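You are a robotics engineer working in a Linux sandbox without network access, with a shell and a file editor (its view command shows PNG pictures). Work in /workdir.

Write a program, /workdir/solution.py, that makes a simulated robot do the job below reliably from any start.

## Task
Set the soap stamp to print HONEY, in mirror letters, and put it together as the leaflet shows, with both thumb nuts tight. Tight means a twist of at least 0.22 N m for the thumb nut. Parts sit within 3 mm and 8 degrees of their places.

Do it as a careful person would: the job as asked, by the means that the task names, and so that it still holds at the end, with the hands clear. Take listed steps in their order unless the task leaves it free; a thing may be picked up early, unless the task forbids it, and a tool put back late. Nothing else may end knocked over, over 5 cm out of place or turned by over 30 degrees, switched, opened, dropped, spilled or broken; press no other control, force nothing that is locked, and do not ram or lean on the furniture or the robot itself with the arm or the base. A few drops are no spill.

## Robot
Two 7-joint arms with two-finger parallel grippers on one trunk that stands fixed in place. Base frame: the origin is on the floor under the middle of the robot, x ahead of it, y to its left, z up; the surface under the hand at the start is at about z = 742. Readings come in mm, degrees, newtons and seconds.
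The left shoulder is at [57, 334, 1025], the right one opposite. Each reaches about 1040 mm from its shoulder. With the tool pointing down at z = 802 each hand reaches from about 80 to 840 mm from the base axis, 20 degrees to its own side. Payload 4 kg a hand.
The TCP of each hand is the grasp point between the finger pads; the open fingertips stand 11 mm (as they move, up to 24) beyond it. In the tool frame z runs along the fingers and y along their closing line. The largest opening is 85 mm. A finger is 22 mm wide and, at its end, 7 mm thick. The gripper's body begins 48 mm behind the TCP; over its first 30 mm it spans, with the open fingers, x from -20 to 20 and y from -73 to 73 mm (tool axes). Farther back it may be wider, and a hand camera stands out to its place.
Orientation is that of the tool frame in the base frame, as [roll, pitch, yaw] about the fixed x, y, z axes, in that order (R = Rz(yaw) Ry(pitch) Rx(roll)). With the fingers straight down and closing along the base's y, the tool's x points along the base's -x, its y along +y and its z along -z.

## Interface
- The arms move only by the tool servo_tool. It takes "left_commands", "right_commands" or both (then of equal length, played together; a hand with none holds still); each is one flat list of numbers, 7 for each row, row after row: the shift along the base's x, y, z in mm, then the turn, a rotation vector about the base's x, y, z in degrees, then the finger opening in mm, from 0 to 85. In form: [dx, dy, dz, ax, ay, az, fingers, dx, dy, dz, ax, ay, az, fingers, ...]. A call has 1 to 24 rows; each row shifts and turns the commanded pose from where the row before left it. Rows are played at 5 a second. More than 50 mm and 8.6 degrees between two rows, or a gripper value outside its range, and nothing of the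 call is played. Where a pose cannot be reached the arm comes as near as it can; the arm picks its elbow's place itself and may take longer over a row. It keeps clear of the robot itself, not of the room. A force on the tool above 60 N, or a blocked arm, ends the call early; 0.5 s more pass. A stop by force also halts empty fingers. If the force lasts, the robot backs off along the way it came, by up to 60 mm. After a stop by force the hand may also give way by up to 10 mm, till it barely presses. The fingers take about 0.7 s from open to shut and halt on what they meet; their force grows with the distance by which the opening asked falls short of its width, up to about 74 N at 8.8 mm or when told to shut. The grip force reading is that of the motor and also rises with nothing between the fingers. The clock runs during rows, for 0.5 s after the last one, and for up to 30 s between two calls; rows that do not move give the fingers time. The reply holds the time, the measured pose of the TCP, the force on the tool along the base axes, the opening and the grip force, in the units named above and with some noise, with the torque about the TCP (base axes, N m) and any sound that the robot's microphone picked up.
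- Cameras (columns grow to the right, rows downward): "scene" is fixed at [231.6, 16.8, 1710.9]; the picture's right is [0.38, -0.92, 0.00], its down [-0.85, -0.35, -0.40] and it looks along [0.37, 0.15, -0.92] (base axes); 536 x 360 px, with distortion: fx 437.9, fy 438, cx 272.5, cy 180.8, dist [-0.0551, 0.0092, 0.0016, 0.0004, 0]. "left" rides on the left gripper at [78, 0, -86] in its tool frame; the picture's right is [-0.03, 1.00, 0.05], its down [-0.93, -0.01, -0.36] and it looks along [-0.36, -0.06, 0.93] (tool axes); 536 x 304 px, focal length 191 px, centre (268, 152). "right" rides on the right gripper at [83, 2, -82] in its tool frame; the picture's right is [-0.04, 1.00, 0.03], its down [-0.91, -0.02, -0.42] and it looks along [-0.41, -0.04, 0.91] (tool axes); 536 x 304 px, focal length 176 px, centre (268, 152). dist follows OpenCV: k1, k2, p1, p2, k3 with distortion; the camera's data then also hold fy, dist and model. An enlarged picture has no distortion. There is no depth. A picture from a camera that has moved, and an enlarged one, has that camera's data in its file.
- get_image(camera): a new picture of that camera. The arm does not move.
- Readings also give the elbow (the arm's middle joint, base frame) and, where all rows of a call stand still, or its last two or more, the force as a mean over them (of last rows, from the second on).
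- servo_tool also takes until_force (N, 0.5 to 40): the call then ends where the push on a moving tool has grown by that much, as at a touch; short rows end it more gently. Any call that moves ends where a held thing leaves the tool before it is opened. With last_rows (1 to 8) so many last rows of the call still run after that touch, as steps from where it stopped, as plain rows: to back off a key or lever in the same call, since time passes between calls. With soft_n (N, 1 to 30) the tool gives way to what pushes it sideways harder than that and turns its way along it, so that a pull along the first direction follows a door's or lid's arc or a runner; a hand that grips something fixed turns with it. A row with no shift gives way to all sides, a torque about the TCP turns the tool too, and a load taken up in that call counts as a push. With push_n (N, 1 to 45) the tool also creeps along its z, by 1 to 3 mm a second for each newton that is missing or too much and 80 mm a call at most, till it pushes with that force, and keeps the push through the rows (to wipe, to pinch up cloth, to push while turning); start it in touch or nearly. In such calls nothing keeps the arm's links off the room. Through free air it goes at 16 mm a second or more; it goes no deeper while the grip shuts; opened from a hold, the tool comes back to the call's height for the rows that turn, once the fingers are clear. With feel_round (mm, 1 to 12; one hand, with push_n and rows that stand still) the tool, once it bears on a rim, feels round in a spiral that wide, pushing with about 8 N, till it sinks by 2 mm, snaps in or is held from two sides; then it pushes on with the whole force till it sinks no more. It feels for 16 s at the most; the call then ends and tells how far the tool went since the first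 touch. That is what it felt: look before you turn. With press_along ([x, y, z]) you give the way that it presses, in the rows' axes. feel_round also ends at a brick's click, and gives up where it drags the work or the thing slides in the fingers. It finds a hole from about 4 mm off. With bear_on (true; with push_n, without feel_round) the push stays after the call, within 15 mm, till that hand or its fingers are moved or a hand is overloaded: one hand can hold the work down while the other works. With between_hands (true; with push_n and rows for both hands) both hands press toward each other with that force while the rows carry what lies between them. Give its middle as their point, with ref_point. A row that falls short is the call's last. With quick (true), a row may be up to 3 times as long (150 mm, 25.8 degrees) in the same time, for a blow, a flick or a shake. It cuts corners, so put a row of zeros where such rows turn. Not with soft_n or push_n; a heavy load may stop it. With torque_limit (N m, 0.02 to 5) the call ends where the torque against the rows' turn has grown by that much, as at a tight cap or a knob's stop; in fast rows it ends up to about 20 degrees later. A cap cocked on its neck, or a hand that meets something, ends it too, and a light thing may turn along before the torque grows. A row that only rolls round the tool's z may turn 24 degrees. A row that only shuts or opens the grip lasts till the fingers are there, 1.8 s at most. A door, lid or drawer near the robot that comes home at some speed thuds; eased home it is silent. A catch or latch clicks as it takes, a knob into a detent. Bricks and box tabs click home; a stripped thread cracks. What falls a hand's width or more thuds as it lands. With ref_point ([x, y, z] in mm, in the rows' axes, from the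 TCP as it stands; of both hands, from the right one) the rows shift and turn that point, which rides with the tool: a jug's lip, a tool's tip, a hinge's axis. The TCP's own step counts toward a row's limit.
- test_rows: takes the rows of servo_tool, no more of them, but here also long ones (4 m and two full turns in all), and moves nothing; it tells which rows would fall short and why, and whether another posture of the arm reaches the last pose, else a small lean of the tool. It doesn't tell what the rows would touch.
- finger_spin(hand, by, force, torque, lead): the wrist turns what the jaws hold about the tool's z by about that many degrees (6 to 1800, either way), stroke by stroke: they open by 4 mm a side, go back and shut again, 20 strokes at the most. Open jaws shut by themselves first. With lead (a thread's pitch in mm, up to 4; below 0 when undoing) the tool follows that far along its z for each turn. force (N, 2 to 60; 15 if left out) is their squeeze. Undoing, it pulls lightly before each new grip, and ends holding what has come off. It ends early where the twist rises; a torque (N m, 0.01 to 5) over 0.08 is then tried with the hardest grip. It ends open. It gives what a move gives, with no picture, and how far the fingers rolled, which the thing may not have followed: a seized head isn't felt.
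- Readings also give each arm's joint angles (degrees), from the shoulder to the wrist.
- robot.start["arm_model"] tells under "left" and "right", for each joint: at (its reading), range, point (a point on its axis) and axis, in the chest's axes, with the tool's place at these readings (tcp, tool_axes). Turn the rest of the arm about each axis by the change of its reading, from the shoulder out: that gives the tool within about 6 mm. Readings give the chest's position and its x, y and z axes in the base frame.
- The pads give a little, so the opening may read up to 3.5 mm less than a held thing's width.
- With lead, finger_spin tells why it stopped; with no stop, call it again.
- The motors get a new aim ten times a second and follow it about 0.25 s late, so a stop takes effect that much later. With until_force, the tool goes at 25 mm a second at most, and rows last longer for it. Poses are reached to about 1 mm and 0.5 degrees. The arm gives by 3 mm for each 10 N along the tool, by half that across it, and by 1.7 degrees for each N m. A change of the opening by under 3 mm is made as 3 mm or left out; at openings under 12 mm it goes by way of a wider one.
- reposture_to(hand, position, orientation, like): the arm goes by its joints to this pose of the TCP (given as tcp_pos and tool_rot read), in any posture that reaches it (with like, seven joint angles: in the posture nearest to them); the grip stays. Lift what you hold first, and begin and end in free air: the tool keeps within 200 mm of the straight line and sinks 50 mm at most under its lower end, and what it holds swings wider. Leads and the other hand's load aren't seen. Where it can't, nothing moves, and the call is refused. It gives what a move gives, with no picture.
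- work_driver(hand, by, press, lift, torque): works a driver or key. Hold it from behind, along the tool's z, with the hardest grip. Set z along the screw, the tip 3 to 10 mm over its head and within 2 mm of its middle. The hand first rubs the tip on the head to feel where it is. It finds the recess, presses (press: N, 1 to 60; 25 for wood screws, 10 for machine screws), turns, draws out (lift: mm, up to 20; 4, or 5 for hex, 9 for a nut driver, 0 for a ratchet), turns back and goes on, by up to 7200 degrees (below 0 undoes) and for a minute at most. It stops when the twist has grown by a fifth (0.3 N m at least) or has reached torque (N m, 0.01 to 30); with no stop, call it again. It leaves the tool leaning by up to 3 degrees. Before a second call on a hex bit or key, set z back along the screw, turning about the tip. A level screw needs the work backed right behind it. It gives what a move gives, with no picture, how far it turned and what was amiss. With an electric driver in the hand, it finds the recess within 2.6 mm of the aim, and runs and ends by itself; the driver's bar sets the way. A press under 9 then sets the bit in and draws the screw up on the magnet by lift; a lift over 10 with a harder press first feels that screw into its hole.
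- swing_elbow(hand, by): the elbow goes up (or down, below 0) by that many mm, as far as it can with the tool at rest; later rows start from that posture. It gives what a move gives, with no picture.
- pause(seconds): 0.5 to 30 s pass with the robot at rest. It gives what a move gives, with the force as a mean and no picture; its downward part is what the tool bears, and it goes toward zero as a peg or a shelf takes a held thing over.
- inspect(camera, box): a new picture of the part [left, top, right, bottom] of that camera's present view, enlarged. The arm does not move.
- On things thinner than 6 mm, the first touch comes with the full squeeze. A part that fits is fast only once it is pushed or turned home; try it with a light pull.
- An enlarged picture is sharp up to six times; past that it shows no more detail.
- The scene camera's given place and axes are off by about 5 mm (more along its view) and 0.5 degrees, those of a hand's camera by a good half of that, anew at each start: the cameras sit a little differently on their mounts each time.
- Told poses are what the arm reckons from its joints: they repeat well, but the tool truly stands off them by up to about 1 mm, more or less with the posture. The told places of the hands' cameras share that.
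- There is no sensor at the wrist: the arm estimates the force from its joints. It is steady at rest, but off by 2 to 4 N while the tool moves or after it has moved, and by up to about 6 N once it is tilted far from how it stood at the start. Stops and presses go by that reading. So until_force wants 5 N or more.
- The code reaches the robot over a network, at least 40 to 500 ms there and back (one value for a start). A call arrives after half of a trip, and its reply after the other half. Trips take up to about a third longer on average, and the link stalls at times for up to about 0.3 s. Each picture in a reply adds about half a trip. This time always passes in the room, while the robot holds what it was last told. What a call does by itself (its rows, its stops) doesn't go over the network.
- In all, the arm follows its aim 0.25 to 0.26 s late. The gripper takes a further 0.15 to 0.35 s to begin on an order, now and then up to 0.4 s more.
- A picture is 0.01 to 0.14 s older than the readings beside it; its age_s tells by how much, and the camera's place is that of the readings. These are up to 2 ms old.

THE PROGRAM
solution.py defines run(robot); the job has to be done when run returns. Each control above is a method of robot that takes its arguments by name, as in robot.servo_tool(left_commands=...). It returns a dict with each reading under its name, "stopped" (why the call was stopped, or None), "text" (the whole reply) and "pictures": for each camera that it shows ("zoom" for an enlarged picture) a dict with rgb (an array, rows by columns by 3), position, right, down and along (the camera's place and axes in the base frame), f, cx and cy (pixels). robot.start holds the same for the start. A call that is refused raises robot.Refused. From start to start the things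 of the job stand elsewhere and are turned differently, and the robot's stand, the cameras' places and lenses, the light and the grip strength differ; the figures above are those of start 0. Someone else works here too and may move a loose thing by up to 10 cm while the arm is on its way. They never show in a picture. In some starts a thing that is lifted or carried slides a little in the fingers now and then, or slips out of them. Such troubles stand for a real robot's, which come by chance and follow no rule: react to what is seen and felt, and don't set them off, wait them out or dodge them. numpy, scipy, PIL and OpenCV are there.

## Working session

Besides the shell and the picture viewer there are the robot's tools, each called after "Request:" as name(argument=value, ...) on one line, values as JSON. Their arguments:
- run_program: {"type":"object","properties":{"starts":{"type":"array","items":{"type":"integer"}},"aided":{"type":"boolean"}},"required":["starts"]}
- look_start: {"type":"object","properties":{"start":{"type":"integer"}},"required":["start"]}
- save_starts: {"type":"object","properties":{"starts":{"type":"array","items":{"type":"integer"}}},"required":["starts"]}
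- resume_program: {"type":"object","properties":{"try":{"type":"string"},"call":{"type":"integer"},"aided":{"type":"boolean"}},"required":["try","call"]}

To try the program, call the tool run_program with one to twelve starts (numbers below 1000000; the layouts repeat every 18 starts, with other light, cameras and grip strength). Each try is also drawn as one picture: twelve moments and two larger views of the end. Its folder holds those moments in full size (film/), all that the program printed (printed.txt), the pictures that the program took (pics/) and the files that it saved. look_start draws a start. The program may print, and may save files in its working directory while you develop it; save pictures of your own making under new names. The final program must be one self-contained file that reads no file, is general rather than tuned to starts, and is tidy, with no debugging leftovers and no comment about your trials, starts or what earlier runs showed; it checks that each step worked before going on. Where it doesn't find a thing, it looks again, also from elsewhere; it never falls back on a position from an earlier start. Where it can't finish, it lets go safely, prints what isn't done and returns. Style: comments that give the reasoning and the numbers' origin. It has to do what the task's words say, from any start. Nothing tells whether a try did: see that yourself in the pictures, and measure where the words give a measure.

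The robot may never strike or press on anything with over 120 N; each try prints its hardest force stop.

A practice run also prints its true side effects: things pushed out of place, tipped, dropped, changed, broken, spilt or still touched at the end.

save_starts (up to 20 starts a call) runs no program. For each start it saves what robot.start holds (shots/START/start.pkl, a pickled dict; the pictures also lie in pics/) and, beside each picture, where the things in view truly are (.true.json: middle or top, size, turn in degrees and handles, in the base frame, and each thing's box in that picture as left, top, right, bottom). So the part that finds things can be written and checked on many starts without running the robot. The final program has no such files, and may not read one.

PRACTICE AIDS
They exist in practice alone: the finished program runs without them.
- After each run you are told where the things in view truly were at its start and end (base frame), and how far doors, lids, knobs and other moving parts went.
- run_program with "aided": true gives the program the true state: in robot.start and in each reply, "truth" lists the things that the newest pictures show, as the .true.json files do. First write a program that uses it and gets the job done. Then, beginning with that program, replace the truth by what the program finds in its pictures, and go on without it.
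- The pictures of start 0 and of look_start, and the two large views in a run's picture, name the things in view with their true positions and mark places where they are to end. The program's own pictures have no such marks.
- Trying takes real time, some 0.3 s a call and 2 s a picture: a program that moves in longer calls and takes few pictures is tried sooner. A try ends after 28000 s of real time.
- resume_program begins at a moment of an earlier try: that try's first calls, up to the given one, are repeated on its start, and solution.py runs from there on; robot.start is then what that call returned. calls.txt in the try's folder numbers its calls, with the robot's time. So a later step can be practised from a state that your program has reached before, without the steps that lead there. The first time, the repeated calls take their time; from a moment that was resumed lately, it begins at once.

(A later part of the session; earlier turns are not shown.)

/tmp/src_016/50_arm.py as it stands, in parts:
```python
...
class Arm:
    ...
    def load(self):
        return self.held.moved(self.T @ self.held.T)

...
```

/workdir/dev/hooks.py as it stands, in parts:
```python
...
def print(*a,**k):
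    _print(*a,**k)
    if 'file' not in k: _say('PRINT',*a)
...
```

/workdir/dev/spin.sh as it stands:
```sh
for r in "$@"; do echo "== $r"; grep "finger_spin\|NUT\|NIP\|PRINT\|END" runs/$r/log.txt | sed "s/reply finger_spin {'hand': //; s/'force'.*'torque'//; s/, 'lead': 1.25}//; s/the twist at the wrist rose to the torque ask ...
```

```bash
cd /workdir && rm -rf runs/*/pics && bash dev/spin.sh 022_start21 022_start25 022_start27 022_start31 022_start35 022_start38 | grep -v ": 720.0" | cut -c1-200; grep -n "PRINT" -B14 runs/022_start31/log.txt | cut -c1-230 | head -50
```

```text
== 022_start21
[850 1223 v114]   'right', 'by': 720, : 0.08, 'lead': 1} TORQ | : 71.0 | strokes: 3
[853 1232 v114]   NIP [  4.    3.3  -0.2   0.2  -0.9 -25.6] w 26.9 26.9 F [-1.1 -2.  23.1] Tz 0.59 grip 59.8
[856 1237 v114] NUT 7.4
[880 1269 v118] PRINT Looking again: the stamp base is not where it was.
[1144 1718 v144]   'right', 'by': 720, : 0.08, 'lead': 1} TORQ | : 91.0 | strokes: 3
[1147 1725 v144]   NIP [  5.5   2.5   0.2   0.8  -1.2 -25.2] w 26.9 26.9 F [-3.9 -2.  24.7] Tz 0.45 grip 59.9
[1150 1730 v144] NUT 7.4
[1151 1735 v144] PRINT The stamp is set to HONEY and both nuts are tight.
[1151 1735 v144] END real 1958 cpu 143 mem 511
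== 022_start25
[343 357 v46] PRINT Looking again: the letter block E is not where it should be.
[933 1003 v124] PRINT Looking again: the bar guide does not sit right.
[1226 1466 v154]   'left', 'by': 720, : 0.08, 'lead': 1} TORQ | : 96.0 | strokes: 3
[1229 1474 v154]   NIP [  1.4  -2.3  -0.1  -0.3  -0.3 -24.9] w 30.0 30.0 F [-5.6  3.9 25.4] Tz 0.67 grip 95.6
[1232 1479 v154] NUT 8.3
[1303 1755 v161]   'right', 'by': 720, : 0.08, 'lead': 1} TORQ | : 99.0 | strokes: 3
[1306 1763 v161]   NIP [  0.4   2.   -0.2   0.4  -0.4 -24.8] w 30.0 30.0 F [-4.  -4.5 23.1] Tz 0.52 grip 96.0
[1309 1767 v161] NUT 8.3
[1310 1772 v161] PRINT The stamp is set to HONEY and both nuts are tight.
[1310 1772 v161] END real 1854 cpu 150 mem 510
== 022_start27
[504 672 v75] PRINT Looking again: the letter block H is not where it should be.
[1106 1554 v148]   'left', 'by': 720, : 0.08, 'lead': 1} TORQ | : 302.0 | strokes: 4
[1109 1564 v148]   NIP [  0.6  -0.6  -0.4  -0.1  -0.4 -24.7] w 30.5 30.5 F [-10.1   1.7  23.8] Tz 0.54 grip 70.2
[1112 1570 v148] NUT 8.4
[1185 1822 v155]   'right', 'by': 720, : 0.08, 'lead': 1} TORQ | : 316.0 | strokes: 4
[1188 1831 v155]   NIP [ -0.1   0.2  -0.3   0.2  -0.3 -25.2] w 30.5 30.5 F [-6.  -6.9 23.5] Tz 0.42 grip 69.6
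[1191 1836 v155] NUT 8.4
[1192 1841 v155] PRINT The stamp is set to HONEY and both nuts are tight.
[1192 1841 v155] END real 2168 cpu 261 mem 660
== 022_start31
[725 1134 v104]   'right', 'by': 720, : 0.08, 'lead': 1} TORQ | : 389.0 | strokes: 5
[728 1142 v104]   NIP [  4.   -0.9  -0.2   0.1  -0.6 -25.3] w 29.6 29.6 F [-0.9  1.  24. ] Tz 0.31 grip 67.3
[731 1148 v104] PRINT Looking again: the right hand did not get to where it was sent.
[920 1331 v120]   NIP [ 3.4  3.9  0.5  0.5 -0.7 89.9] w 29.6 29.6 F [ 1.   3.6 25.6] Tz -0.14 grip 67.5
[922 1348 v120]   'right', 'by': 720, : 0.08, 'lead': 1} TORQ | : 32.0 | strokes: 2
[925 1358 v120]   NIP [  3.    0.8  -0.1   0.2  -1.  -25.4] w 29.6 29.6 F [-1.5 -0.3 23.9] Tz 0.24 grip 67.9
[930 1369 v120]   NIP [ 5.   1.8 -0.1  0.5 -1.4 -9. ] w 29.6 29.6 F [-0.7  1.4 25.8] Tz 0.46 grip 67.5
[933 1374 v120] NUT -0.3
[937 1381 v121] PRINT Looking again: the thumb nut is not where it should be.
[1170 1767 v144]   'right', 'by': 720, : 0.08, 'lead': 1} TORQ | : 352.0 | strokes: 4
[1173 1778 v144]   NIP [  3.8   2.7  -0.4   0.5  -0.6 -25.4] w 29.6 29.6 F [-1.9  2.7 25.3] Tz 0.38 grip 67.1
[1176 1784 v144] NUT 8.2
[1177 1788 v144] PRINT The stamp is set to HONEY and both nuts are tight.
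[1177 1788 v144] END real 2132 cpu 268 mem 471
== 022_start35
[776 1211 v108]   'left', 'by': 720, : 0.08, 'lead': 1} TORQ | : 415.0 | strokes: 5
[779 1219 v108]   NIP [  0.   -0.1  -0.1  -0.1  -0.2 -24.2] w 30.4 30.4 F [-9.   2.9 23.5] Tz 0.83 grip 58.4
[782 1225 v108] NUT 8.4
[836 1472 v115]   'left', 'by': 720, : 0.08, 'lead': 1} TORQ | : 420.0 | strokes: 5
[839 1480 v115]   NIP [  0.2   0.3  -0.4  -0.4  -0.8 -24.8] w 30.4 30.4 F [-9.3  1.3 26.5] Tz 0.27 grip 58.4
[842 1486 v115] PRINT Looking again: the left hand did not get to where it was sent.
[1032 1679 v131]   NIP [ 0.1 -0.2  0.1 -0.3 -0.2 90.2] w 30.7 30.7 F [-6.   3.  25.5] Tz -0.15 grip 59.1
[1034 1697 v131]   'left', 'by': 720, : 0.08, 'lead': 1} TORQ | : 49.0 | strokes: 2
[1037 1708 v131]   NIP [  0.2  -0.1  -0.2  -0.5  -0.5 -24.6] w 30.7 30.4 F [-11.2   2.6  25. ] Tz 0.66 grip 59.2
[1040 1714 v131] NUT -0.2
[1041 1718 v131] PRINT The stamp is set to HONEY and both nuts are tight.
[1041 1718 v131] END real 2012 cpu 204 mem 541
== 022_start38
[258 214 v30] PRINT Looking again: the fingers did not close squarely on the letter block E.
[940 1093 v122]   'left', 'by': 720, : 0.08, 'lead': 1} TORQ | : 639.0 | strokes: 6
[943 1100 v122]   NIP [  1.1  -0.5   0.   -0.2  -0.2 -25.1] w 27.1 27.1 F [-7.1  5.1 25.2] Tz 0.43 grip 77.6
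[946 1105 v122] NUT 7.5
[1012 1382 v129]   'right', 'by': 720, : 0.08, 'lead': 1} TORQ | : 645.0 | strokes: 6
[1015 1390 v129]   NIP [  0.4   0.3  -0.4  -0.1  -0.4 -24.8] w 27.1 27.1 F [-6.6 -6.4 25.8] Tz 0.7 grip 77.6
[1018 1394 v129] NUT 7.5
[1019 1398 v129] PRINT The stamp is set to HONEY and both nuts are tight.
[1019 1398 v129] END real 1755 cpu 99 mem 498
132-[676 902 v97] PLAN right nut [ 574.3 -228.2  756.4] y18.5 t0.0 s0.73 -> nut [ 709.9 -133.7  810.1] y3.3 t0.0 s0.00 w29.6 tilt 0/0 tip [0.  0.  8.2] final
133-[683 913 v99]   SEEN nut [ 574.1 -229.   756.4] y18.6 t0.0 s0.73 d [-0.2 -0.8  0. ]
134-[690 924 v100]   HOLD w29.6/29.6 off [ 0.  -0.1  0.3] r0.3
135-[696 933 v101]   SLIDE [-0. -0.] r0.0
136-[696 933 v101]   SEEK d [-0.5 -0.3  0.2] 1.80 max 0.9
137-[700 938 v102]   BASE d [-0.2 -0.1  0.2]
138-[703 943 v102]   LOWER 12 short -2.2 [-0.3  0. ] F [0.7 2.2 5.2]
139-[711 953 v104]   SEEN nut [ 710.4 -133.4  810.1] y-3.6 t0.0 s0.63 d [ 1.   0.1 -6.9]
140-[711 953 v104]   SITS True [0.7 0.2 0. ]
141-[711 953 v104]   SITS True [0.7 0.2 0. ]
142-[717 1024 v104]   reply finger_spin {'hand': 'right', 'by': 720, 'force': 20, 'torque': 0.08, 'lead': 1}  | fingers rolled: 720.0 | strokes: 6
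143-[719 1086 v104]   reply finger_spin {'hand': 'right', 'by': 720, 'force': 20, 'torque': 0.08, 'lead': 1}  | fingers rolled: 720.0 | strokes: 6
144-[725 1134 v104]   reply finger_spin {'hand': 'right', 'by': 720, 'force': 20, 'torque': 0.08, 'lead': 1} the twist at the wrist rose to the torque asked for | fingers rolled: 389.0 | strokes: 5
145-[728 1142 v104]   NIP [  4.   -0.9  -0.2   0.1  -0.6 -25.3] w 29.6 29.6 F [-0.9  1.  24. ] Tz 0.31 grip 67.3
146:[731 1148 v104] PRINT Looking again: the right hand did not get to where it was sent.
--
151-    fittings_board [ 651.1 -325.1  749.3] y-89.0 t0.0 s0.71
152-    leaflet [964.3 -91.1 866.8] y-16.0 t0.0 s0.21
153-    nut [ 718.5 -131.3  801.6] y-0.1 t0.0 s0.78
154-    nut [ 583.1 -419.   756. ] y-3.6 t0.0 s0.73
155-    K [660.5 174.6 765.3] y-110.3 t0.0 s0.70
156-    L [646.2 136.2 765.7] y69.4 t0.0 s0.67
157-[913 1282 v120]   SITS True [ 0.2  0.1 -8.5]
158-[920 1331 v120]   NIP [ 3.4  3.9  0.5  0.5 -0.7 89.9] w 29.6 29.6 F [ 1.   3.6 25.6] Tz -0.14 grip 67.5
159-[922 1348 v120]   reply finger_spin {'hand': 'right', 'by': 720, 'force': 20, 'torque': 0.08, 'lead': 1} the twist at the wrist rose to the torque asked for | fingers rolled: 32.0 | strokes: 2
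160-[925 1358 v120]   NIP [  3.    0.8  -0.1   0.2  -1.  -25.4] w 29.6 29.6 F [-1.5 -0.3 23.9] Tz 0.24 grip 67.9
161-[930 1369 v120]   NIP [ 5.   1.8 -0.1  0.5 -1.4 -9. ] w 29.6 29.6 F [-0.7  1.4 25.8] Tz 0.46 grip 67.5
162-[933 1374 v120] NUT -0.3
163-[933 1374 v120] PLAN right nut [ 583.1 -419.   756. ] y-3.6 t0.0 s0.73 -> nut [ 567.3 -135.1  810.1] y31.4 t0.0 s0.00 w29.6 tilt 0/0 tip [0.  0.  8.2] final
164-[937 1381 v121]   LOW examine nut [0.06]
165:[937 1381 v121] PRINT Looking again: the thumb nut is not where it should be.
--
177-[1132 1566 v140]   HOLD w29.6/29.6 off [0.1 0.1 0.4] r0.3
178-[1139 1574 v141]   SLIDE [-0. -0.] r0.0
179-[1139 1574 v141]   SEEK d [ 0.3  0.1 -0. ] 3.08 max 0.3
180-[1144 1579 v142]   SLIDE [-0. -0.] r0.0
181-[1144 1579 v142]   BASE d [ 0.3  0.1 -0. ]
182-[1148 1586 v142]   LOWER 12 short -2.3 [-0.5 -0.5] F [-1.7  3.5  6.7]
183-[1156 1596 v144]   SEEN nut [ 590.  -160.5  810.1] y12.7 t0.0 s0.63 d [ 1.3  0.8 -2. ]
184-[1156 1596 v144]   SITS True [0.8 0.3 0. ]
185-[1156 1596 v144]   SITS True [0.8 0.3 0. ]
186-[1164 1659 v144]   reply finger_spin {'hand': 'right', 'by': 720, 'force': 20, 'torque': 0.08, 'lead': 1}  | fingers rolled: 720.0 | strokes: 5
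187-[1168 1724 v144]   reply finger_spin {'hand': 'right', 'by': 720, 'force': 20, 'torque': 0.08, 'lead': 1}  | fingers rolled: 720.0 | strokes: 5
188-[1170 1767 v144]   reply finger_spin {'hand': 'right', 'by': 720, 'force': 20, 'torque': 0.08, 'lead': 1} the twist at the wrist rose to the torque asked for | fingers rolled: 352.0 | strokes: 4
189-[1173 1778 v144]   NIP [  3.8   2.7  -0.4   0.5  -0.6 -25.4] w 29.6 29.6 F [-1.9  2.7 25.3] Tz 0.38 grip 67.1
190-[1176 1784 v144] NUT 8.2
191:[1177 1788 v144] PRINT The stamp is set to HONEY and both nuts are tight.
```

```bash
cd /workdir && grep -n "STOCK" -A3 runs/022_start31/log.txt | cut -c1-150; grep -n "STOCK" -A1 runs/022_start21/log.txt | cut -c1-150; python - <<'E'
import pickle,numpy as np
np.set_printoptions(precision=1,suppress=True,linewidth=200)
for d,a,b,h in(('022_start31',719,735,'right'),('022_start35',836,845,'left'),('022_start38',940,947,'left')):
    st,log=pickle.load(open('/workdir/runs/%s/rec.pkl'%d,'rb'))
    print(d)
    for n,name,k,r in log:
        if a<=n<=b:
            c=k.get(h+'_commands')
            print(n,name[:6],np.array(c).reshape(-1,7)[:,:6].sum(0) if c else '',r[h+'_tcp_pos'],r[h+'_tool_rot'],r[h+'_gripper_width'],r[h+'_wrist_force'],r[h+'_torque'][2],(r['stopped'] or '')[:80])
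E
```

```text
1:[212 170 v21] STOCK table 741.8 size 1.020 wall 496
2-    base [ 633.7 -137.   772.4] y-176.6 t0.0 s0.00
3-    type_board [696.2 139.5 747. ] y69.3 t0.0 s0.54
4-    fittings_board [ 650.8 -325.1  749.5] y-89.0 t0.0 s0.41
--
148:[913 1282 v120] STOCK table 741.8 size 1.020 wall 496
149-    base [ 642.8 -133.3  772.4] y-178.6 t0.0 s2.83
150-    type_board [696.5 139.3 746.7] y69.4 t0.0 s0.59
151-    fittings_board [ 651.1 -325.1  749.3] y-89.0 t0.0 s0.71
--
167:[1118 1513 v137] STOCK table 741.8 size 1.020 wall 496
168-    base [ 661.9 -141.8  772.4] y-165.4 t0.0 s3.92
169-    type_board [696.4 139.4 746.3] y69.3 t0.0 s0.54
170-    fittings_board [ 651.5 -337.7  748.7] y-86.3 t0.0 s0.64
1:[215 155 v21] STOCK table 740.3 size 0.927 wall 548
2-    base [664.6  -9.9 768. ] y-1.3 t0.0 s0.00
--
174:[1078 1414 v137] STOCK table 740.3 size 0.927 wall 547
175-    base [628.  -12.4 768. ] y-4.9 t0.0 s3.23
022_start31
719 finger  [709.0, -133.0, 824.6] [179.2, -0.1, 18.0] 44.8 [-0.1, 2.1, 1.2] 0.0 
720 servo_ [ 0.7 -0.6  3.3  0.7  0.3  0. ] [710.0, -133.1, 827.7] [180.0, 0.0, 18.1] 37.6 [-1.2, 2.4, 1.5] -0.07 
721 servo_ [-0.2 -0.3  0.1  0.   0.  -0. ] [709.3, -133.4, 827.9] [180.0, 0.0, 18.1] 37.6 [-0.7, 2.9, 2.0] -0.14 
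722 servo_ [ 0.2 -0.1 -0.   0.   0.  -0. ] [709.3, -133.3, 827.9] [180.0, 0.0, 18.1] 37.6 [-0.6, 2.9, 1.7] -0.14 
723 servo_ [ 0.2 -0.2 -0.   0.   0.  -0. ] [709.7, -134.6, 828.0] [180.0, 0.0, 18.1] 37.6 [-0.8, 2.8, 2.0] -0.14 
724 servo_ [-0.   0.5 -0.1  0.   0.  -0. ] [710.1, -132.8, 827.6] [180.0, 0.0, 18.1] 37.6 [-0.7, 2.6, 1.6] -0.14 
725 finger  [709.1, -132.3, 824.9] [179.5, -0.7, 40.2] 44.5 [0.2, 2.7, 2.2] 0.04 the twist at the wrist rose to the torque asked for
726 servo_ [  0.6  -1.3   1.5   0.2   0.9 -30. ] [709.8, -133.1, 826.8] [180.0, -0.1, 10.4] 37.6 [-0.7, 2.6, 2.1] -0.06 
727 servo_ [0. 0. 0. 0. 0. 0.] [710.1, -133.2, 826.3] [-179.9, -0.2, 10.4] 29.6 [-0.1, 4.8, 2.4] 0.0 
728 servo_ [  0.   0.   0.   0.   0. -26.] [714.1, -134.1, 826.1] [-179.8, -0.8, -14.9] 29.6 [-0.9, 1.0, 24.0] 0.31 
729 servo_ [0. 0. 0. 0. 0. 0.] [714.0, -134.3, 826.1] [-179.8, -0.9, -15.1] 38.4 [-0.5, 0.9, 1.7] -0.06 
730 servo_ [ 0.1  0.2  0.3 -0.2  0.9 30. ] [711.4, -131.5, 815.6] [179.7, 0.4, 14.0] 36.5 [-0.8, 2.3, 11.2] -0.22 
731 servo_ [ 2.7 -2.6 10.8  0.4 -0.3  0.9] [712.4, -137.0, 817.1] [-179.8, 0.6, 15.0] 35.9 [-0.2, 2.5, 1.4] -0.07 
732 servo_ [ 0.   0.  49.7  0.   0.   0. ] [712.8, -136.7, 868.0] [-179.8, 0.5, 15.0] 35.9 [-1.1, 0.7, 2.8] -0.03 
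733 servo_  [712.6, -136.7, 867.6] [-179.8, 0.6, 15.0] 35.9 [-1.2, 0.7, 2.7] -0.02 
734 repost  [460.1, -500.0, 1011.8] [179.9, 0.0, -60.1] 35.9 [0.6, 2.1, 2.5] 0.02 
735 servo_ [0. 0. 0. 0. 0. 0.] [460.2, -499.7, 1011.8] [179.9, 0.1, -60.0] 85.1 [0.6, 1.9, 2.6] -0.01 
022_start35
836 finger  [744.6, 163.3, 819.2] [-179.4, 0.1, -36.0] 45.6 [0.3, 1.7, -0.8] 0.02 the twist at the wrist rose to the torque asked for
837 servo_ [ 0.4  0.9 -0.9 -0.6  0.1 30. ] [745.6, 164.4, 818.2] [-179.8, 0.1, -6.2] 38.4 [0.2, 1.3, 0.0] 0.07 
838 servo_ [0. 0. 0. 0. 0. 0.] [745.5, 163.2, 818.5] [-180.0, 0.1, -6.3] 30.4 [0.7, -1.2, 1.3] 0.06 
839 servo_ [  0.   0.   0.   0.   0. -26.] [745.7, 163.5, 818.1] [179.9, -0.8, -31.1] 30.4 [-9.3, 1.3, 26.5] 0.27 
840 servo_ [0. 0. 0. 0. 0. 0.] [746.1, 163.6, 817.7] [179.9, -0.8, -31.4] 39.1 [0.3, 1.4, 0.7] -0.02 
841 servo_ [-0.4 -0.1  0.6  0.3  0.7 30. ] [747.2, 163.8, 808.3] [-180.0, 0.1, -2.5] 36.9 [0.9, 1.5, 12.3] -0.15 
842 servo_ [-1.5 -0.3 10.  -0.  -0.1  1.1] [743.4, 164.4, 808.4] [-179.8, 0.5, -1.1] 36.9 [2.0, 0.6, 2.4] -0.03 
843 servo_ [ 0.   0.  48.8  0.   0.   0. ] [743.0, 163.9, 857.9] [-179.8, 0.5, -1.2] 36.9 [0.8, 1.7, -0.8] -0.12 
844 repost  [459.6, 500.3, 1002.7] [-180.0, 0.0, 60.2] 36.9 [0.5, 1.1, 1.1] -0.07 
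845 servo_ [0. 0. 0. 0. 0. 0.] [459.9, 500.2, 1002.5] [-179.9, 0.1, 60.1] 84.9 [0.4, 1.2, 0.9] -0.07 
022_start38
940 finger  [618.1, 22.1, 812.0] [-179.8, 0.0, -78.6] 40.0 [0.1, -0.3, -0.4] 0.11 the twist at the wrist rose to the torque asked for
941 servo_ [ 0.1  0.1 -0.2 -0.1  0.2 30. ] [618.0, 21.7, 811.9] [180.0, -0.1, -48.7] 35.2 [1.2, -0.3, 1.1] -0.09 
942 servo_ [0. 0. 0. 0. 0. 0.] [618.1, 21.9, 812.0] [180.0, -0.1, -48.8] 27.1 [1.2, -0.3, 1.6] -0.13 
943 servo_ [  0.   0.   0.   0.   0. -26.] [619.2, 21.4, 812.0] [-179.9, -0.4, -73.9] 27.1 [-7.1, 5.1, 25.2] 0.43 
944 servo_ [0. 0. 0. 0. 0. 0.] [619.2, 21.3, 812.0] [180.0, -0.4, -74.0] 35.5 [0.0, 1.5, 0.9] 0.14 
945 servo_ [ 0.  0. 50.  0.  0.  0.] [618.2, 21.8, 844.9] [-180.0, 0.1, -74.5] 35.5 [-0.4, -0.1, -1.3] -0.02 
946 servo_ [ 1.  -0.5 17.1 -0.5 -0.1  0.5] [619.5, 22.0, 862.5] [-180.0, -0.3, -74.5] 35.5 [-1.1, 0.7, -0.1] -0.13 
947 repost  [459.5, 426.3, 1001.9] [179.9, 0.1, 59.9] 35.5 [0.7, 1.1, 0.7] 0.05 
```

View /workdir/runs/022_start31/film.png

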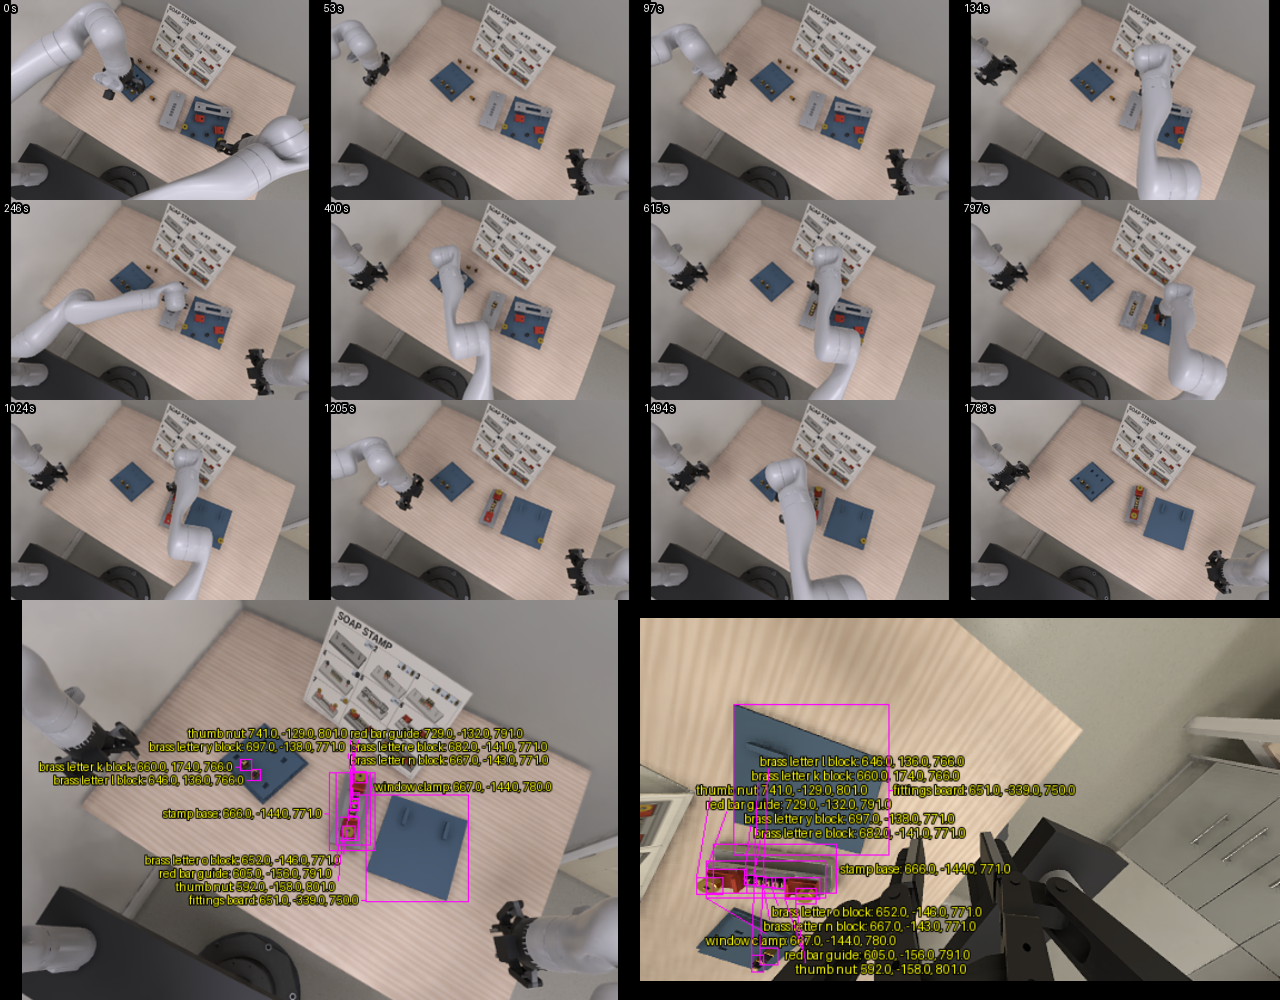

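```bash
cd /workdir && cat > dev/xe.py <<'E'
import numpy as np
def run(robot):
    st=robot.start
    h=min(('left','right'),key=lambda h:st[h+'_tcp_pos'][2]);P=np.array(st[h+'_tcp_pos'])
    def tr(tag,r):
        t=robot.get_image(camera=h)['truth']
        n=min((x for x in t if 'nut' in x['name']),key=lambda x:np.linalg.norm(np.array(x['centre'][:2])-P[:2]),default=None)
        b=[x for x in t if 'base' in x['name']]
        print(tag,'p',np.round(r[h+'_tcp_pos']-P,1),'yaw',r[h+'_tool_rot'][2],'w',r[h+'_gripper_width'],'F',r[h+'_wrist_force'],'Tz',r[h+'_torque'][2],'| nut',n and n['yaw'],'base',b and b[0]['yaw'],(r['stopped'] or '')[:60],[l for l in r['text'].split('\n') if 'sound' in l or 'crack' in l],flush=True)
    def play(rows,**k): return robot.servo_tool(**{h+'_commands':[float(v) for r in rows for v in r]},**k)
    def turn(d,n,o,dz=0): return [[0,0,dz/n,0,0,d/n,o]]*n
    tr('start',st)
    play(turn(0,2,38));tr('grip',play(turn(0,2,0)))
    for by,n,push in PLAN:
        tr('nip %d/%d/%d'%(by,n,push),play(turn(0,5,0)+turn(-by,n,0)+turn(0,2,0),push_n=push))
    tr('open',play(turn(0,2,38)))
    tr('up',play(turn(0,5,38,50)))
PLAN=[(30,12,25),(8,4,25),(8,4,35),(16,1,35)]
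E
cp dev/xe.py solution.py; python - <<'E'
import pickle,numpy as np
np.set_printoptions(precision=1,suppress=True,linewidth=200)
for d,a,b,h in(('022_start31',918,933,'right'),('022_start35',1030,1040,'left')):
    st,log=pickle.load(open('/workdir/runs/%s/rec.pkl'%d,'rb'))
    print(d)
    for n,name,k,r in log:
        if a<=n<=b:
            c=k.get(h+'_commands')
            print(n,name[:6],np.array(c).reshape(-1,7)[:,:6].sum(0) if c else '',r[h+'_tcp_pos'],r[h+'_tool_rot'][2],r[h+'_gripper_width'],r[h+'_wrist_force'],r[h+'_torque'][2])
E
```

```text
022_start31
918 servo_ [ 0.3  0.3 -6.2  0.1  0.2 -0. ] [718.5, -131.0, 826.1] 16.4 37.2 [-0.5, 3.0, 2.3] -0.05
919 servo_ [0. 0. 0. 0. 0. 0.] [718.5, -131.5, 825.8] 16.4 29.6 [0.4, 0.8, 3.5] 0.15
920 servo_ [ 0.  0.  0.  0.  0. 90.] [721.9, -127.6, 826.3] 106.3 29.6 [1.0, 3.6, 25.6] -0.14
921 servo_ [0. 0. 0. 0. 0. 0.] [721.9, -127.5, 826.3] 106.3 37.6 [-1.1, 2.8, 1.6] -0.1
922 finger  [722.0, -127.1, 826.4] 120.2 44.5 [-1.2, 0.9, 4.1] 0.06
923 servo_ [ -0.1  -0.5  -0.    0.1  -0.5 -90. ] [722.1, -127.0, 826.0] 30.3 37.2 [-0.4, 3.1, 1.5] -0.04
924 servo_ [0. 0. 0. 0. 0. 0.] [722.3, -127.2, 826.4] 30.4 29.6 [-0.3, 2.9, 2.3] -0.02
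925 servo_ [  0.   0.   0.   0.   0. -26.] [725.3, -126.4, 826.3] 5.0 29.6 [-1.5, -0.3, 23.9] 0.24
926 servo_ [0. 0. 0. 0. 0. 0.] [725.3, -126.3, 826.3] 5.0 38.4 [0.5, 2.0, 2.1] -0.03
927 servo_ [ 0.  -0.1  0.1 -0.4  1.  30. ] [723.0, -125.6, 815.5] 33.8 35.9 [-1.5, 2.7, 12.4] -0.26
928 servo_ [ 2.3 -0.8 10.9  0.6 -0.2  1.2] [724.2, -127.9, 818.9] 35.6 38.8 [-0.5, 3.0, 1.5] 0.0
929 servo_ [0. 0. 0. 0. 0. 0.] [724.1, -127.9, 818.6] 35.6 29.6 [0.5, 3.1, 1.5] -0.06
930 servo_ [  0.   0.   0.   0.   0. -10.] [729.1, -126.1, 818.5] 26.6 29.6 [-0.7, 1.4, 25.8] 0.46
931 servo_ [0. 0. 0. 0. 0. 0.] [729.0, -126.0, 818.5] 26.3 37.6 [-0.2, 1.9, 2.9] -0.06
932 servo_ [ 0.  0. 50.  0.  0.  0.] [723.6, -128.0, 847.4] 25.8 37.6 [-1.0, 1.1, 0.8] 0.03
933 servo_ [ 5.4  2.  21.1  0.3 -1.7  0.5] [729.4, -126.1, 868.8] 26.3 37.6 [-0.9, 2.7, 0.9] -0.03
022_start35
1030 servo_ [-0.8  0.4  0.2  0.1  0.4 30. ] [744.8, 164.2, 817.8] 3.4 38.4 [-0.9, -0.8, 0.4] 0.01
1031 servo_ [0. 0. 0. 0. 0. 0.] [745.0, 163.7, 818.2] 3.4 30.7 [-1.4, -0.2, 3.0] 0.27
1032 servo_ [ 0.  0.  0.  0.  0. 90.] [745.1, 163.5, 818.3] 93.6 30.7 [-6.0, 3.0, 25.5] -0.15
1033 servo_ [0. 0. 0. 0. 0. 0.] [745.1, 163.6, 818.2] 93.7 38.4 [-0.6, 1.6, 0.2] -0.13
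1034 finger  [745.2, 163.8, 818.1] 85.8 45.3 [-0.7, 0.7, 0.5] 0.03
1035 servo_ [ -0.1  -0.3   0.2  -0.4  -0.4 -90. ] [745.2, 163.5, 817.6] -4.3 38.4 [1.1, 2.2, -0.2] -0.06
1036 servo_ [0. 0. 0. 0. 0. 0.] [745.6, 163.5, 818.3] -4.1 30.7 [-0.1, 2.5, 0.6] -0.09
1037 servo_ [  0.   0.   0.   0.   0. -26.] [745.8, 163.4, 818.1] -28.7 30.4 [-11.2, 2.6, 25.0] 0.66
1038 servo_ [0. 0. 0. 0. 0. 0.] [745.7, 163.1, 818.2] -29.0 38.1 [-0.1, 0.4, 0.3] -0.04
1039 servo_ [ 0.  0. 50.  0.  0.  0.] [745.1, 163.5, 848.1] -30.0 38.1 [1.6, 0.5, 0.2] -0.1
1040 servo_ [ 0.6 -0.4 20.1 -0.2 -0.3  1. ] [745.8, 163.5, 868.1] -29.2 38.1 [1.3, 1.6, -1.2] -0.25
```

Request:
resume_program(try="022_start31", call=725, aided=true)

```text
start 31: the program ran to its end; ended at 1162 s after 16 calls; force stops 0; side effects: the hand isn't clear of stamp nut0; picture: runs/023_start31/film.png
truly, at the start (base frame, mm): stamp base middle [633.0, -138.0, 771.0], turned -177.0 degrees; brass letter h block middle [809.0, 41.0, 758.0], turned 100.0 degrees; brass letter o block middle [808.0, 89.0, 758.0], turned -6.0 degrees; brass letter n block middle [632.0, 98.0, 766.0], turned -106.0 degrees; brass letter e block middle [648.0, -13.0, 751.0], turned -17.0 degrees; brass letter y block middle [823.0, 151.0, 758.0], turned 149.0 degrees; window clamp middle [719.0, -331.0, 765.0], turned 103.0 degrees; black spacer middle [553.0, -283.0, 755.0], turned -134.0 degrees; red bar guide middle [647.0, -283.0, 758.0], turned -74.0 degrees; black spacer middle [584.0, -349.0, 755.0], turned -38.0 degrees; red bar guide middle [631.0, -396.0, 758.0], turned -67.0 degrees; thumb nut middle [574.0, -230.0, 756.0], turned 109.0 degrees; thumb nut middle [582.0, -420.0, 756.0], turned -94.0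 degrees; brass letter l block middle [646.0, 136.0, 766.0], turned 69.0 degrees; fittings board middle [650.0, -326.0, 750.0], turned -89.0 degrees; brass letter k block middle [660.0, 174.0, 766.0], turned -111.0 degrees
truly, at the end (base frame, mm): stamp base middle [653.0, -91.0, 771.0], turned 147.0 degrees; brass letter h block middle [627.0, -74.0, 771.0], turned 147.0 degrees; brass letter o block middle [641.0, -83.0, 771.0], turned -33.0 degrees; brass letter n block middle [653.0, -91.0, 771.0], turned -33.0 degrees; brass letter e block middle [666.0, -100.0, 771.0], turned 147.0 degrees; brass letter y block middle [679.0, -108.0, 771.0], turned 147.0 degrees; window clamp middle [654.0, -91.0, 780.0], turned 148.0 degrees; black spacer middle [590.0, -51.0, 768.0], turned -150.0 degrees; red bar guide middle [707.0, -126.0, 791.0], turned -32.0 degrees; black spacer middle [717.0, -132.0, 768.0], turned -73.0 degrees; red bar guide middle [600.0, -57.0, 791.0], turned 148.0 degrees; thumb nut middle [717.0, -132.0, 801.0], turned -7.0 degrees; thumb nut middle [582.0, -420.0, 756.0], turned -94.0 degrees; fittings board middle [650.0, -326.0, 750.0], turned -89.0 degrees; stamp leaflet middle [961.0, -91.0, 867.0], turned -106.0 degrees; brass letter l block middle [646.0, 136.0, 766.0], turned 69.0 degrees
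start p [0. 0. 0.] yaw 39.4 w 44.5 F [-0.4, 0.7, 2.5] Tz 0.09 | nut 54.0 base -176.0 the twist at the wrist rose to the torque asked for []
grip p [-0.1 -0.1  0. ] yaw 39.4 w 29.6 F [-0.7, 0.6, 2.7] Tz 0.13 | nut 54.0 base -176.0  []
nip 30/12/25 p [ 5.2  2.2 -0.3] yaw 10.2 w 29.6 F [-2.7, -0.8, 25.1] Tz 0.16 | nut 25.0 base 175.0  []
nip 8/4/25 p [ 5.2  1.9 -0.4] yaw 2.3 w 29.6 F [-0.2, -0.5, 25.0] Tz 0.6 | nut 17.0 base 170.0  []
nip 8/4/35 p [ 7.8  3.2 -0.5] yaw -5.8 w 29.6 F [-4.0, -0.4, 35.9] Tz 0.29 | nut 10.0 base 163.0  []
nip 16/1/35 p [ 8.6  3.8 -0.7] yaw -22.0 w 29.6 F [-1.7, 1.1, 36.5] Tz 0.03 | nut -6.0 base 148.0  []
open p [ 9.2  4.1 -1.7] yaw -22.1 w 38.8 F [1.1, 0.5, 1.8] Tz 0.07 | nut -6.0 base 148.0  []
up p [ 0.2  0.2 18.2] yaw -22.6 w 38.8 F [-0.4, 2.1, 2.9] Tz 0.01 | nut -7.0 base 147.0  []
```

```bash
cd /workdir && sed -i 's/+turn(0,2,0),push_n/,push_n/; s/^PLAN=.*/PLAN=[(10,3,35),(5,2,35),(5,2,35),(5,2,35),(5,2,35),(5,2,35),(5,2,35),(6,2,35)]/' dev/xe.py && cp dev/xe.py solution.py
```

```text
(no output)
```

Request:
resume_program(try="022_start38", call=940, aided=true)

```text
start 38: the program ran to its end; ended at 1117 s after 24 calls; force stops 0; side effects: the hand isn't clear of stamp nut1; picture: runs/024_start38/film.png
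truly, at the start (base frame, mm): stamp base middle [552.0, 1.0, 760.0], turned 17.0 degrees; brass letter h block middle [660.0, 156.0, 748.0], turned 178.0 degrees; brass letter o block middle [739.0, 260.0, 748.0], turned -67.0 degrees; brass letter n block middle [703.0, 146.0, 748.0], turned -134.0 degrees; brass letter e block middle [586.0, 323.0, 756.0], turned -103.0 degrees; brass letter y block middle [711.0, 217.0, 748.0], turned -111.0 degrees; window clamp middle [668.0, -221.0, 756.0], turned 102.0 degrees; black spacer middle [524.0, -179.0, 746.0], turned -57.0 degrees; red bar guide middle [583.0, -153.0, 749.0], turned 107.0 degrees; black spacer middle [520.0, -225.0, 746.0], turned 32.0 degrees; red bar guide middle [584.0, -277.0, 749.0], turned -133.0 degrees; thumb nut middle [508.0, -126.0, 747.0], turned 100.0 degrees; thumb nut middle [713.0, -207.0, 742.0], turned -137.0 degrees; brass letter l block middle [573.0, 249.0, 756.0], turned 80.0 degrees; brass letter k block middle [579.0, 286.0, 756.0], turned -100.0 degrees; fittings board middle [601.0, -211.0, 741.0], turned -85.0 degrees
truly, at the end (base frame, mm): stamp base middle [554.0, 3.0, 760.0], turned 13.0 degrees; brass letter h block middle [527.0, -3.0, 760.0], turned -167.0 degrees; brass letter o block middle [541.0, 0.0, 760.0], turned 13.0 degrees; brass letter n block middle [554.0, 3.0, 760.0], turned -167.0 degrees; brass letter e block middle [568.0, 6.0, 760.0], turned -167.0 degrees; brass letter y block middle [582.0, 10.0, 760.0], turned -167.0 degrees; window clamp middle [555.0, 4.0, 769.0], turned -167.0 degrees; red bar guide middle [611.0, 17.0, 778.0], turned 14.0 degrees; red bar guide middle [498.0, -10.0, 779.0], turned -166.0 degrees; thumb nut middle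 [508.0, -126.0, 747.0], turned 100.0 degrees; thumb nut middle [622.0, 19.0, 788.0], turned 45.0 degrees; fittings board middle [601.0, -211.0, 741.0], turned -85.0 degrees; type board middle [618.0, 260.0, 739.0], turned -100.0 degrees; stamp leaflet middle [895.0, 34.0, 872.0], turned -87.0 degrees
start p [0. 0. 0.] yaw -78.6 w 40.0 F [0.1, -0.3, -0.4] Tz 0.11 | nut 87.0 base 17.0 the twist at the wrist rose to the torque asked for []
grip p [0.  0.  0.1] yaw -78.6 w 27.1 F [0.2, -0.1, -0.5] Tz 0.11 | nut 87.0 base 17.0  []
nip 10/3/35 p [ 0.9 -0.5 -0.2] yaw -88.3 w 27.1 F [-11.9, 9.4, 35.4] Tz 0.13 | nut 77.0 base 17.0  []
nip 5/2/35 p [ 1.6 -1.  -0.3] yaw -93.1 w 27.1 F [-9.8, 8.3, 34.9] Tz 0.34 | nut 72.0 base 17.0  []
nip 5/2/35 p [ 2.  -1.4 -0.4] yaw -97.9 w 27.1 F [-8.9, 6.8, 34.6] Tz 0.58 | nut 68.0 base 16.0  []
nip 5/2/35 p [ 2.  -1.3 -0.4] yaw -102.6 w 27.1 F [-9.9, 5.0, 33.7] Tz 0.64 | nut 63.0 base 16.0  []
nip 5/2/35 p [ 2.2 -1.4 -0.5] yaw -107.5 w 27.1 F [-8.1, 7.0, 32.9] Tz 0.49 | nut 59.0 base 16.0  []
nip 5/2/35 p [ 2.6 -2.  -0.8] yaw -112.4 w 27.1 F [-9.7, 6.1, 36.1] Tz 0.62 | nut 54.0 base 16.0  []
nip 5/2/35 p [ 3.3 -2.1 -0.8] yaw -117.3 w 27.6 F [-7.7, 4.4, 34.4] Tz 0.69 | nut 50.0 base 15.0  []
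nip 6/2/35 p [ 4.3 -2.6 -0.9] yaw -123.0 w 27.6 F [-6.0, 2.1, 33.1] Tz 0.72 | nut 45.0 base 13.0  []
open p [ 4.3 -2.2 -1. ] yaw -123.1 w 37.9 F [-0.2, 1.6, -0.2] Tz 0.11 | nut 45.0 base 13.0  []
up p [ 0.4  0.2 22.7] yaw -124.6 w 37.9 F [0.2, 0.9, 0.2] Tz -0.01 | nut 45.0 base 13.0  []
```

```bash
cd /workdir && sed -i "s/,push_n=push))/,**({'push_n':push} if push else {})))/; s/^PLAN=.*/PLAN=[(16,8,0),(8,4,0),(10,5,10),(10,5,20),(10,5,30),(10,5,45),(6,3,45)]/" dev/xe.py && cp dev/xe.py solution.py
```

```text
(no output)
```

Request:
resume_program(try="022_start31", call=725, aided=true)

```text
start 31: the program ran to its end; ended at 1170 s after 22 calls; force stops 0; side effects: none; picture: runs/025_start31/film.png
truly, at the start (base frame, mm): stamp base middle [633.0, -138.0, 771.0], turned -177.0 degrees; brass letter h block middle [809.0, 41.0, 758.0], turned 100.0 degrees; brass letter o block middle [808.0, 89.0, 758.0], turned -6.0 degrees; brass letter n block middle [632.0, 98.0, 766.0], turned -106.0 degrees; brass letter e block middle [648.0, -13.0, 751.0], turned -17.0 degrees; brass letter y block middle [823.0, 151.0, 758.0], turned 149.0 degrees; window clamp middle [719.0, -331.0, 765.0], turned 103.0 degrees; black spacer middle [553.0, -283.0, 755.0], turned -134.0 degrees; red bar guide middle [647.0, -283.0, 758.0], turned -74.0 degrees; black spacer middle [584.0, -349.0, 755.0], turned -38.0 degrees; red bar guide middle [631.0, -396.0, 758.0], turned -67.0 degrees; thumb nut middle [574.0, -230.0, 756.0], turned 109.0 degrees; thumb nut middle [582.0, -420.0, 756.0], turned -94.0 degrees; brass letter l block middle [646.0, 136.0, 766.0], turned 69.0 degrees; fittings board middle [650.0, -326.0, 750.0], turned -89.0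 degrees; brass letter k block middle [660.0, 174.0, 766.0], turned -111.0 degrees
truly, at the end (base frame, mm): stamp base middle [662.0, -82.0, 771.0], turned 141.0 degrees; brass letter h block middle [638.0, -62.0, 771.0], turned 141.0 degrees; brass letter o block middle [651.0, -72.0, 771.0], turned -39.0 degrees; brass letter n block middle [663.0, -81.0, 771.0], turned -39.0 degrees; brass letter e block middle [674.0, -91.0, 771.0], turned 141.0 degrees; brass letter y block middle [686.0, -101.0, 771.0], turned 141.0 degrees; window clamp middle [663.0, -82.0, 780.0], turned 141.0 degrees; red bar guide middle [712.0, -121.0, 791.0], turned -38.0 degrees; red bar guide middle [613.0, -42.0, 791.0], turned 141.0 degrees; thumb nut middle [722.0, -129.0, 801.0], turned -13.0 degrees; thumb nut middle [582.0, -420.0, 756.0], turned -94.0 degrees; stamp leaflet middle [961.0, -91.0, 867.0], turned -106.0 degrees; fittings board middle [650.0, -326.0, 750.0], turned -89.0 degrees; brass letter l block middle [646.0, 136.0, 766.0], turned 69.0 degrees; type board middle [696.0, 139.0, 748.0], turned -111.0 degrees; brass letter k block middle [660.0, 174.0, 766.0], turned -111.0 degrees
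start p [0. 0. 0.] yaw 39.4 w 44.5 F [-0.4, 0.7, 2.5] Tz 0.09 | nut 54.0 base -176.0 the twist at the wrist rose to the torque asked for []
grip p [-0.1 -0.1  0. ] yaw 39.4 w 29.6 F [-0.7, 0.6, 2.7] Tz 0.13 | nut 54.0 base -176.0  []
nip 16/8/0 p [-0.3 -0.5 -0.1] yaw 23.9 w 29.6 F [0.8, -0.3, 2.1] Tz 0.1 | nut 39.0 base -177.0  []
nip 8/4/0 p [-0.4 -0.3 -0.1] yaw 15.8 w 29.6 F [-0.1, -1.7, 3.1] Tz 0.31 | nut 31.0 base 178.0  []
nip 10/5/10 p [ 1.   0.6 -0.4] yaw 6.1 w 29.6 F [-0.4, -2.2, 9.1] Tz 0.41 | nut 21.0 base 171.0  []
nip 10/5/20 p [ 4.   2.3 -0.4] yaw -3.9 w 29.6 F [-0.8, 1.5, 19.9] Tz 0.5 | nut 11.0 base 162.0  []
nip 10/5/30 p [ 6.5  2.7 -0.4] yaw -13.5 w 29.6 F [-0.8, 0.6, 31.8] Tz 0.35 | nut 2.0 base 155.0  []
nip 10/5/45 p [10.   4.1 -0.7] yaw -23.5 w 29.6 F [-1.2, 0.5, 43.2] Tz 0.37 | nut -8.0 base 146.0  []
nip 6/3/45 p [10.6  4.6 -1.1] yaw -29.3 w 29.6 F [0.5, 1.9, 3.2] Tz -0.19 | nut -13.0 base 141.0 stopped in row 8 (right hand): the arm was blocked; the comm []
open p [11.3  4.1 -2.1] yaw -29.2 w 38.8 F [-0.6, 2.2, 2.3] Tz 0.03 | nut -13.0 base 141.0  []
up p [11.1  3.7 49. ] yaw -29.2 w 38.8 F [-0.4, 1.5, 0.5] Tz -0.2 | nut -13.0 base 141.0  []
```

```bash
cd /workdir && python - <<'E'
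s=open('dev/xe.py').read()
s=s.replace("    tr('open'","    tr('ease',play(turn(0,12,0),push_n=1))\n    tr('open'").replace("tr('up',play(turn(0,5,38,50)))","tr('up',play(turn(0,1,38,2)));tr('up',play(turn(0,5,38,50)))")
s=s[:s.index('PLAN=[')]+'PLAN=[(26,10,25),(5,10,25)]\n'
open('dev/xe.py','w').write(s)
E
cp dev/xe.py solution.py
```

```text
(no output)
```

Request:
resume_program(try="022_start31", call=725, aided=true)

```text
start 31: the program ran to its end; ended at 1160 s after 16 calls; force stops 0; side effects: none; picture: runs/026_start31/film.png
truly, at the start (base frame, mm): stamp base middle [633.0, -138.0, 771.0], turned -177.0 degrees; brass letter h block middle [809.0, 41.0, 758.0], turned 100.0 degrees; brass letter o block middle [808.0, 89.0, 758.0], turned -6.0 degrees; brass letter n block middle [632.0, 98.0, 766.0], turned -106.0 degrees; brass letter e block middle [648.0, -13.0, 751.0], turned -17.0 degrees; brass letter y block middle [823.0, 151.0, 758.0], turned 149.0 degrees; window clamp middle [719.0, -331.0, 765.0], turned 103.0 degrees; black spacer middle [553.0, -283.0, 755.0], turned -134.0 degrees; red bar guide middle [647.0, -283.0, 758.0], turned -74.0 degrees; black spacer middle [584.0, -349.0, 755.0], turned -38.0 degrees; red bar guide middle [631.0, -396.0, 758.0], turned -67.0 degrees; thumb nut middle [574.0, -230.0, 756.0], turned 109.0 degrees; thumb nut middle [582.0, -420.0, 756.0], turned -94.0 degrees; brass letter l block middle [646.0, 136.0, 766.0], turned 69.0 degrees; fittings board middle [650.0, -326.0, 750.0], turned -89.0 degrees; brass letter k block middle [660.0, 174.0, 766.0], turned -111.0 degrees
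truly, at the end (base frame, mm): stamp base middle [634.0, -128.0, 771.0], turned 176.0 degrees; brass letter h block middle [603.0, -126.0, 771.0], turned 176.0 degrees; brass letter o block middle [619.0, -127.0, 771.0], turned -4.0 degrees; brass letter n block middle [634.0, -128.0, 771.0], turned -4.0 degrees; brass letter e block middle [649.0, -129.0, 771.0], turned 176.0 degrees; brass letter y block middle [665.0, -131.0, 771.0], turned 176.0 degrees; window clamp middle [634.0, -128.0, 780.0], turned 176.0 degrees; red bar guide middle [698.0, -133.0, 791.0], turned -4.0 degrees; red bar guide middle [571.0, -124.0, 791.0], turned 176.0 degrees; thumb nut middle [710.0, -134.0, 801.0], turned 24.0 degrees; thumb nut middle [582.0, -420.0, 756.0], turned -94.0 degrees; fittings board middle [650.0, -326.0, 750.0], turned -89.0 degrees; stamp leaflet middle [961.0, -91.0, 867.0], turned -106.0 degrees; brass letter l block middle [646.0, 136.0, 766.0], turned 69.0 degrees; type board middle [696.0, 139.0, 748.0], turned -111.0 degrees; brass letter k block middle [660.0, 174.0, 766.0], turned -111.0 degrees
start p [0. 0. 0.] yaw 39.4 w 44.5 F [-0.4, 0.7, 2.5] Tz 0.09 | nut 54.0 base -176.0 the twist at the wrist rose to the torque asked for []
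grip p [-0.1 -0.1  0. ] yaw 39.4 w 29.6 F [-0.7, 0.6, 2.7] Tz 0.13 | nut 54.0 base -176.0  []
nip 26/10/25 p [ 3.9  1.3 -0.2] yaw 14.2 w 29.6 F [-1.8, -1.0, 20.6] Tz 0.33 | nut 29.0 base 179.0  []
nip 5/10/25 p [ 5.4  1.5 -0.3] yaw 9.1 w 29.6 F [-1.1, -0.3, 25.4] Tz 0.65 | nut 24.0 base 176.0  []
ease p [ 0.3  0.  -0.5] yaw 8.4 w 29.6 F [3.8, 0.6, 0.1] Tz -0.03 | nut 24.0 base 176.0  []
open p [0.1 0.1 1.5] yaw 8.4 w 38.8 F [2.0, 0.8, 1.6] Tz -0.08 | nut 24.0 base 176.0  []
up p [0.2 0.2 3.4] yaw 8.4 w 38.4 F [1.7, 0.5, 2.0] Tz -0.13 | nut 24.0 base 176.0  []
up p [-0.7 -0.1 52.7] yaw 8.4 w 38.8 F [-1.8, 2.4, 3.3] Tz -0.09 | nut 24.0 base 176.0  []
```

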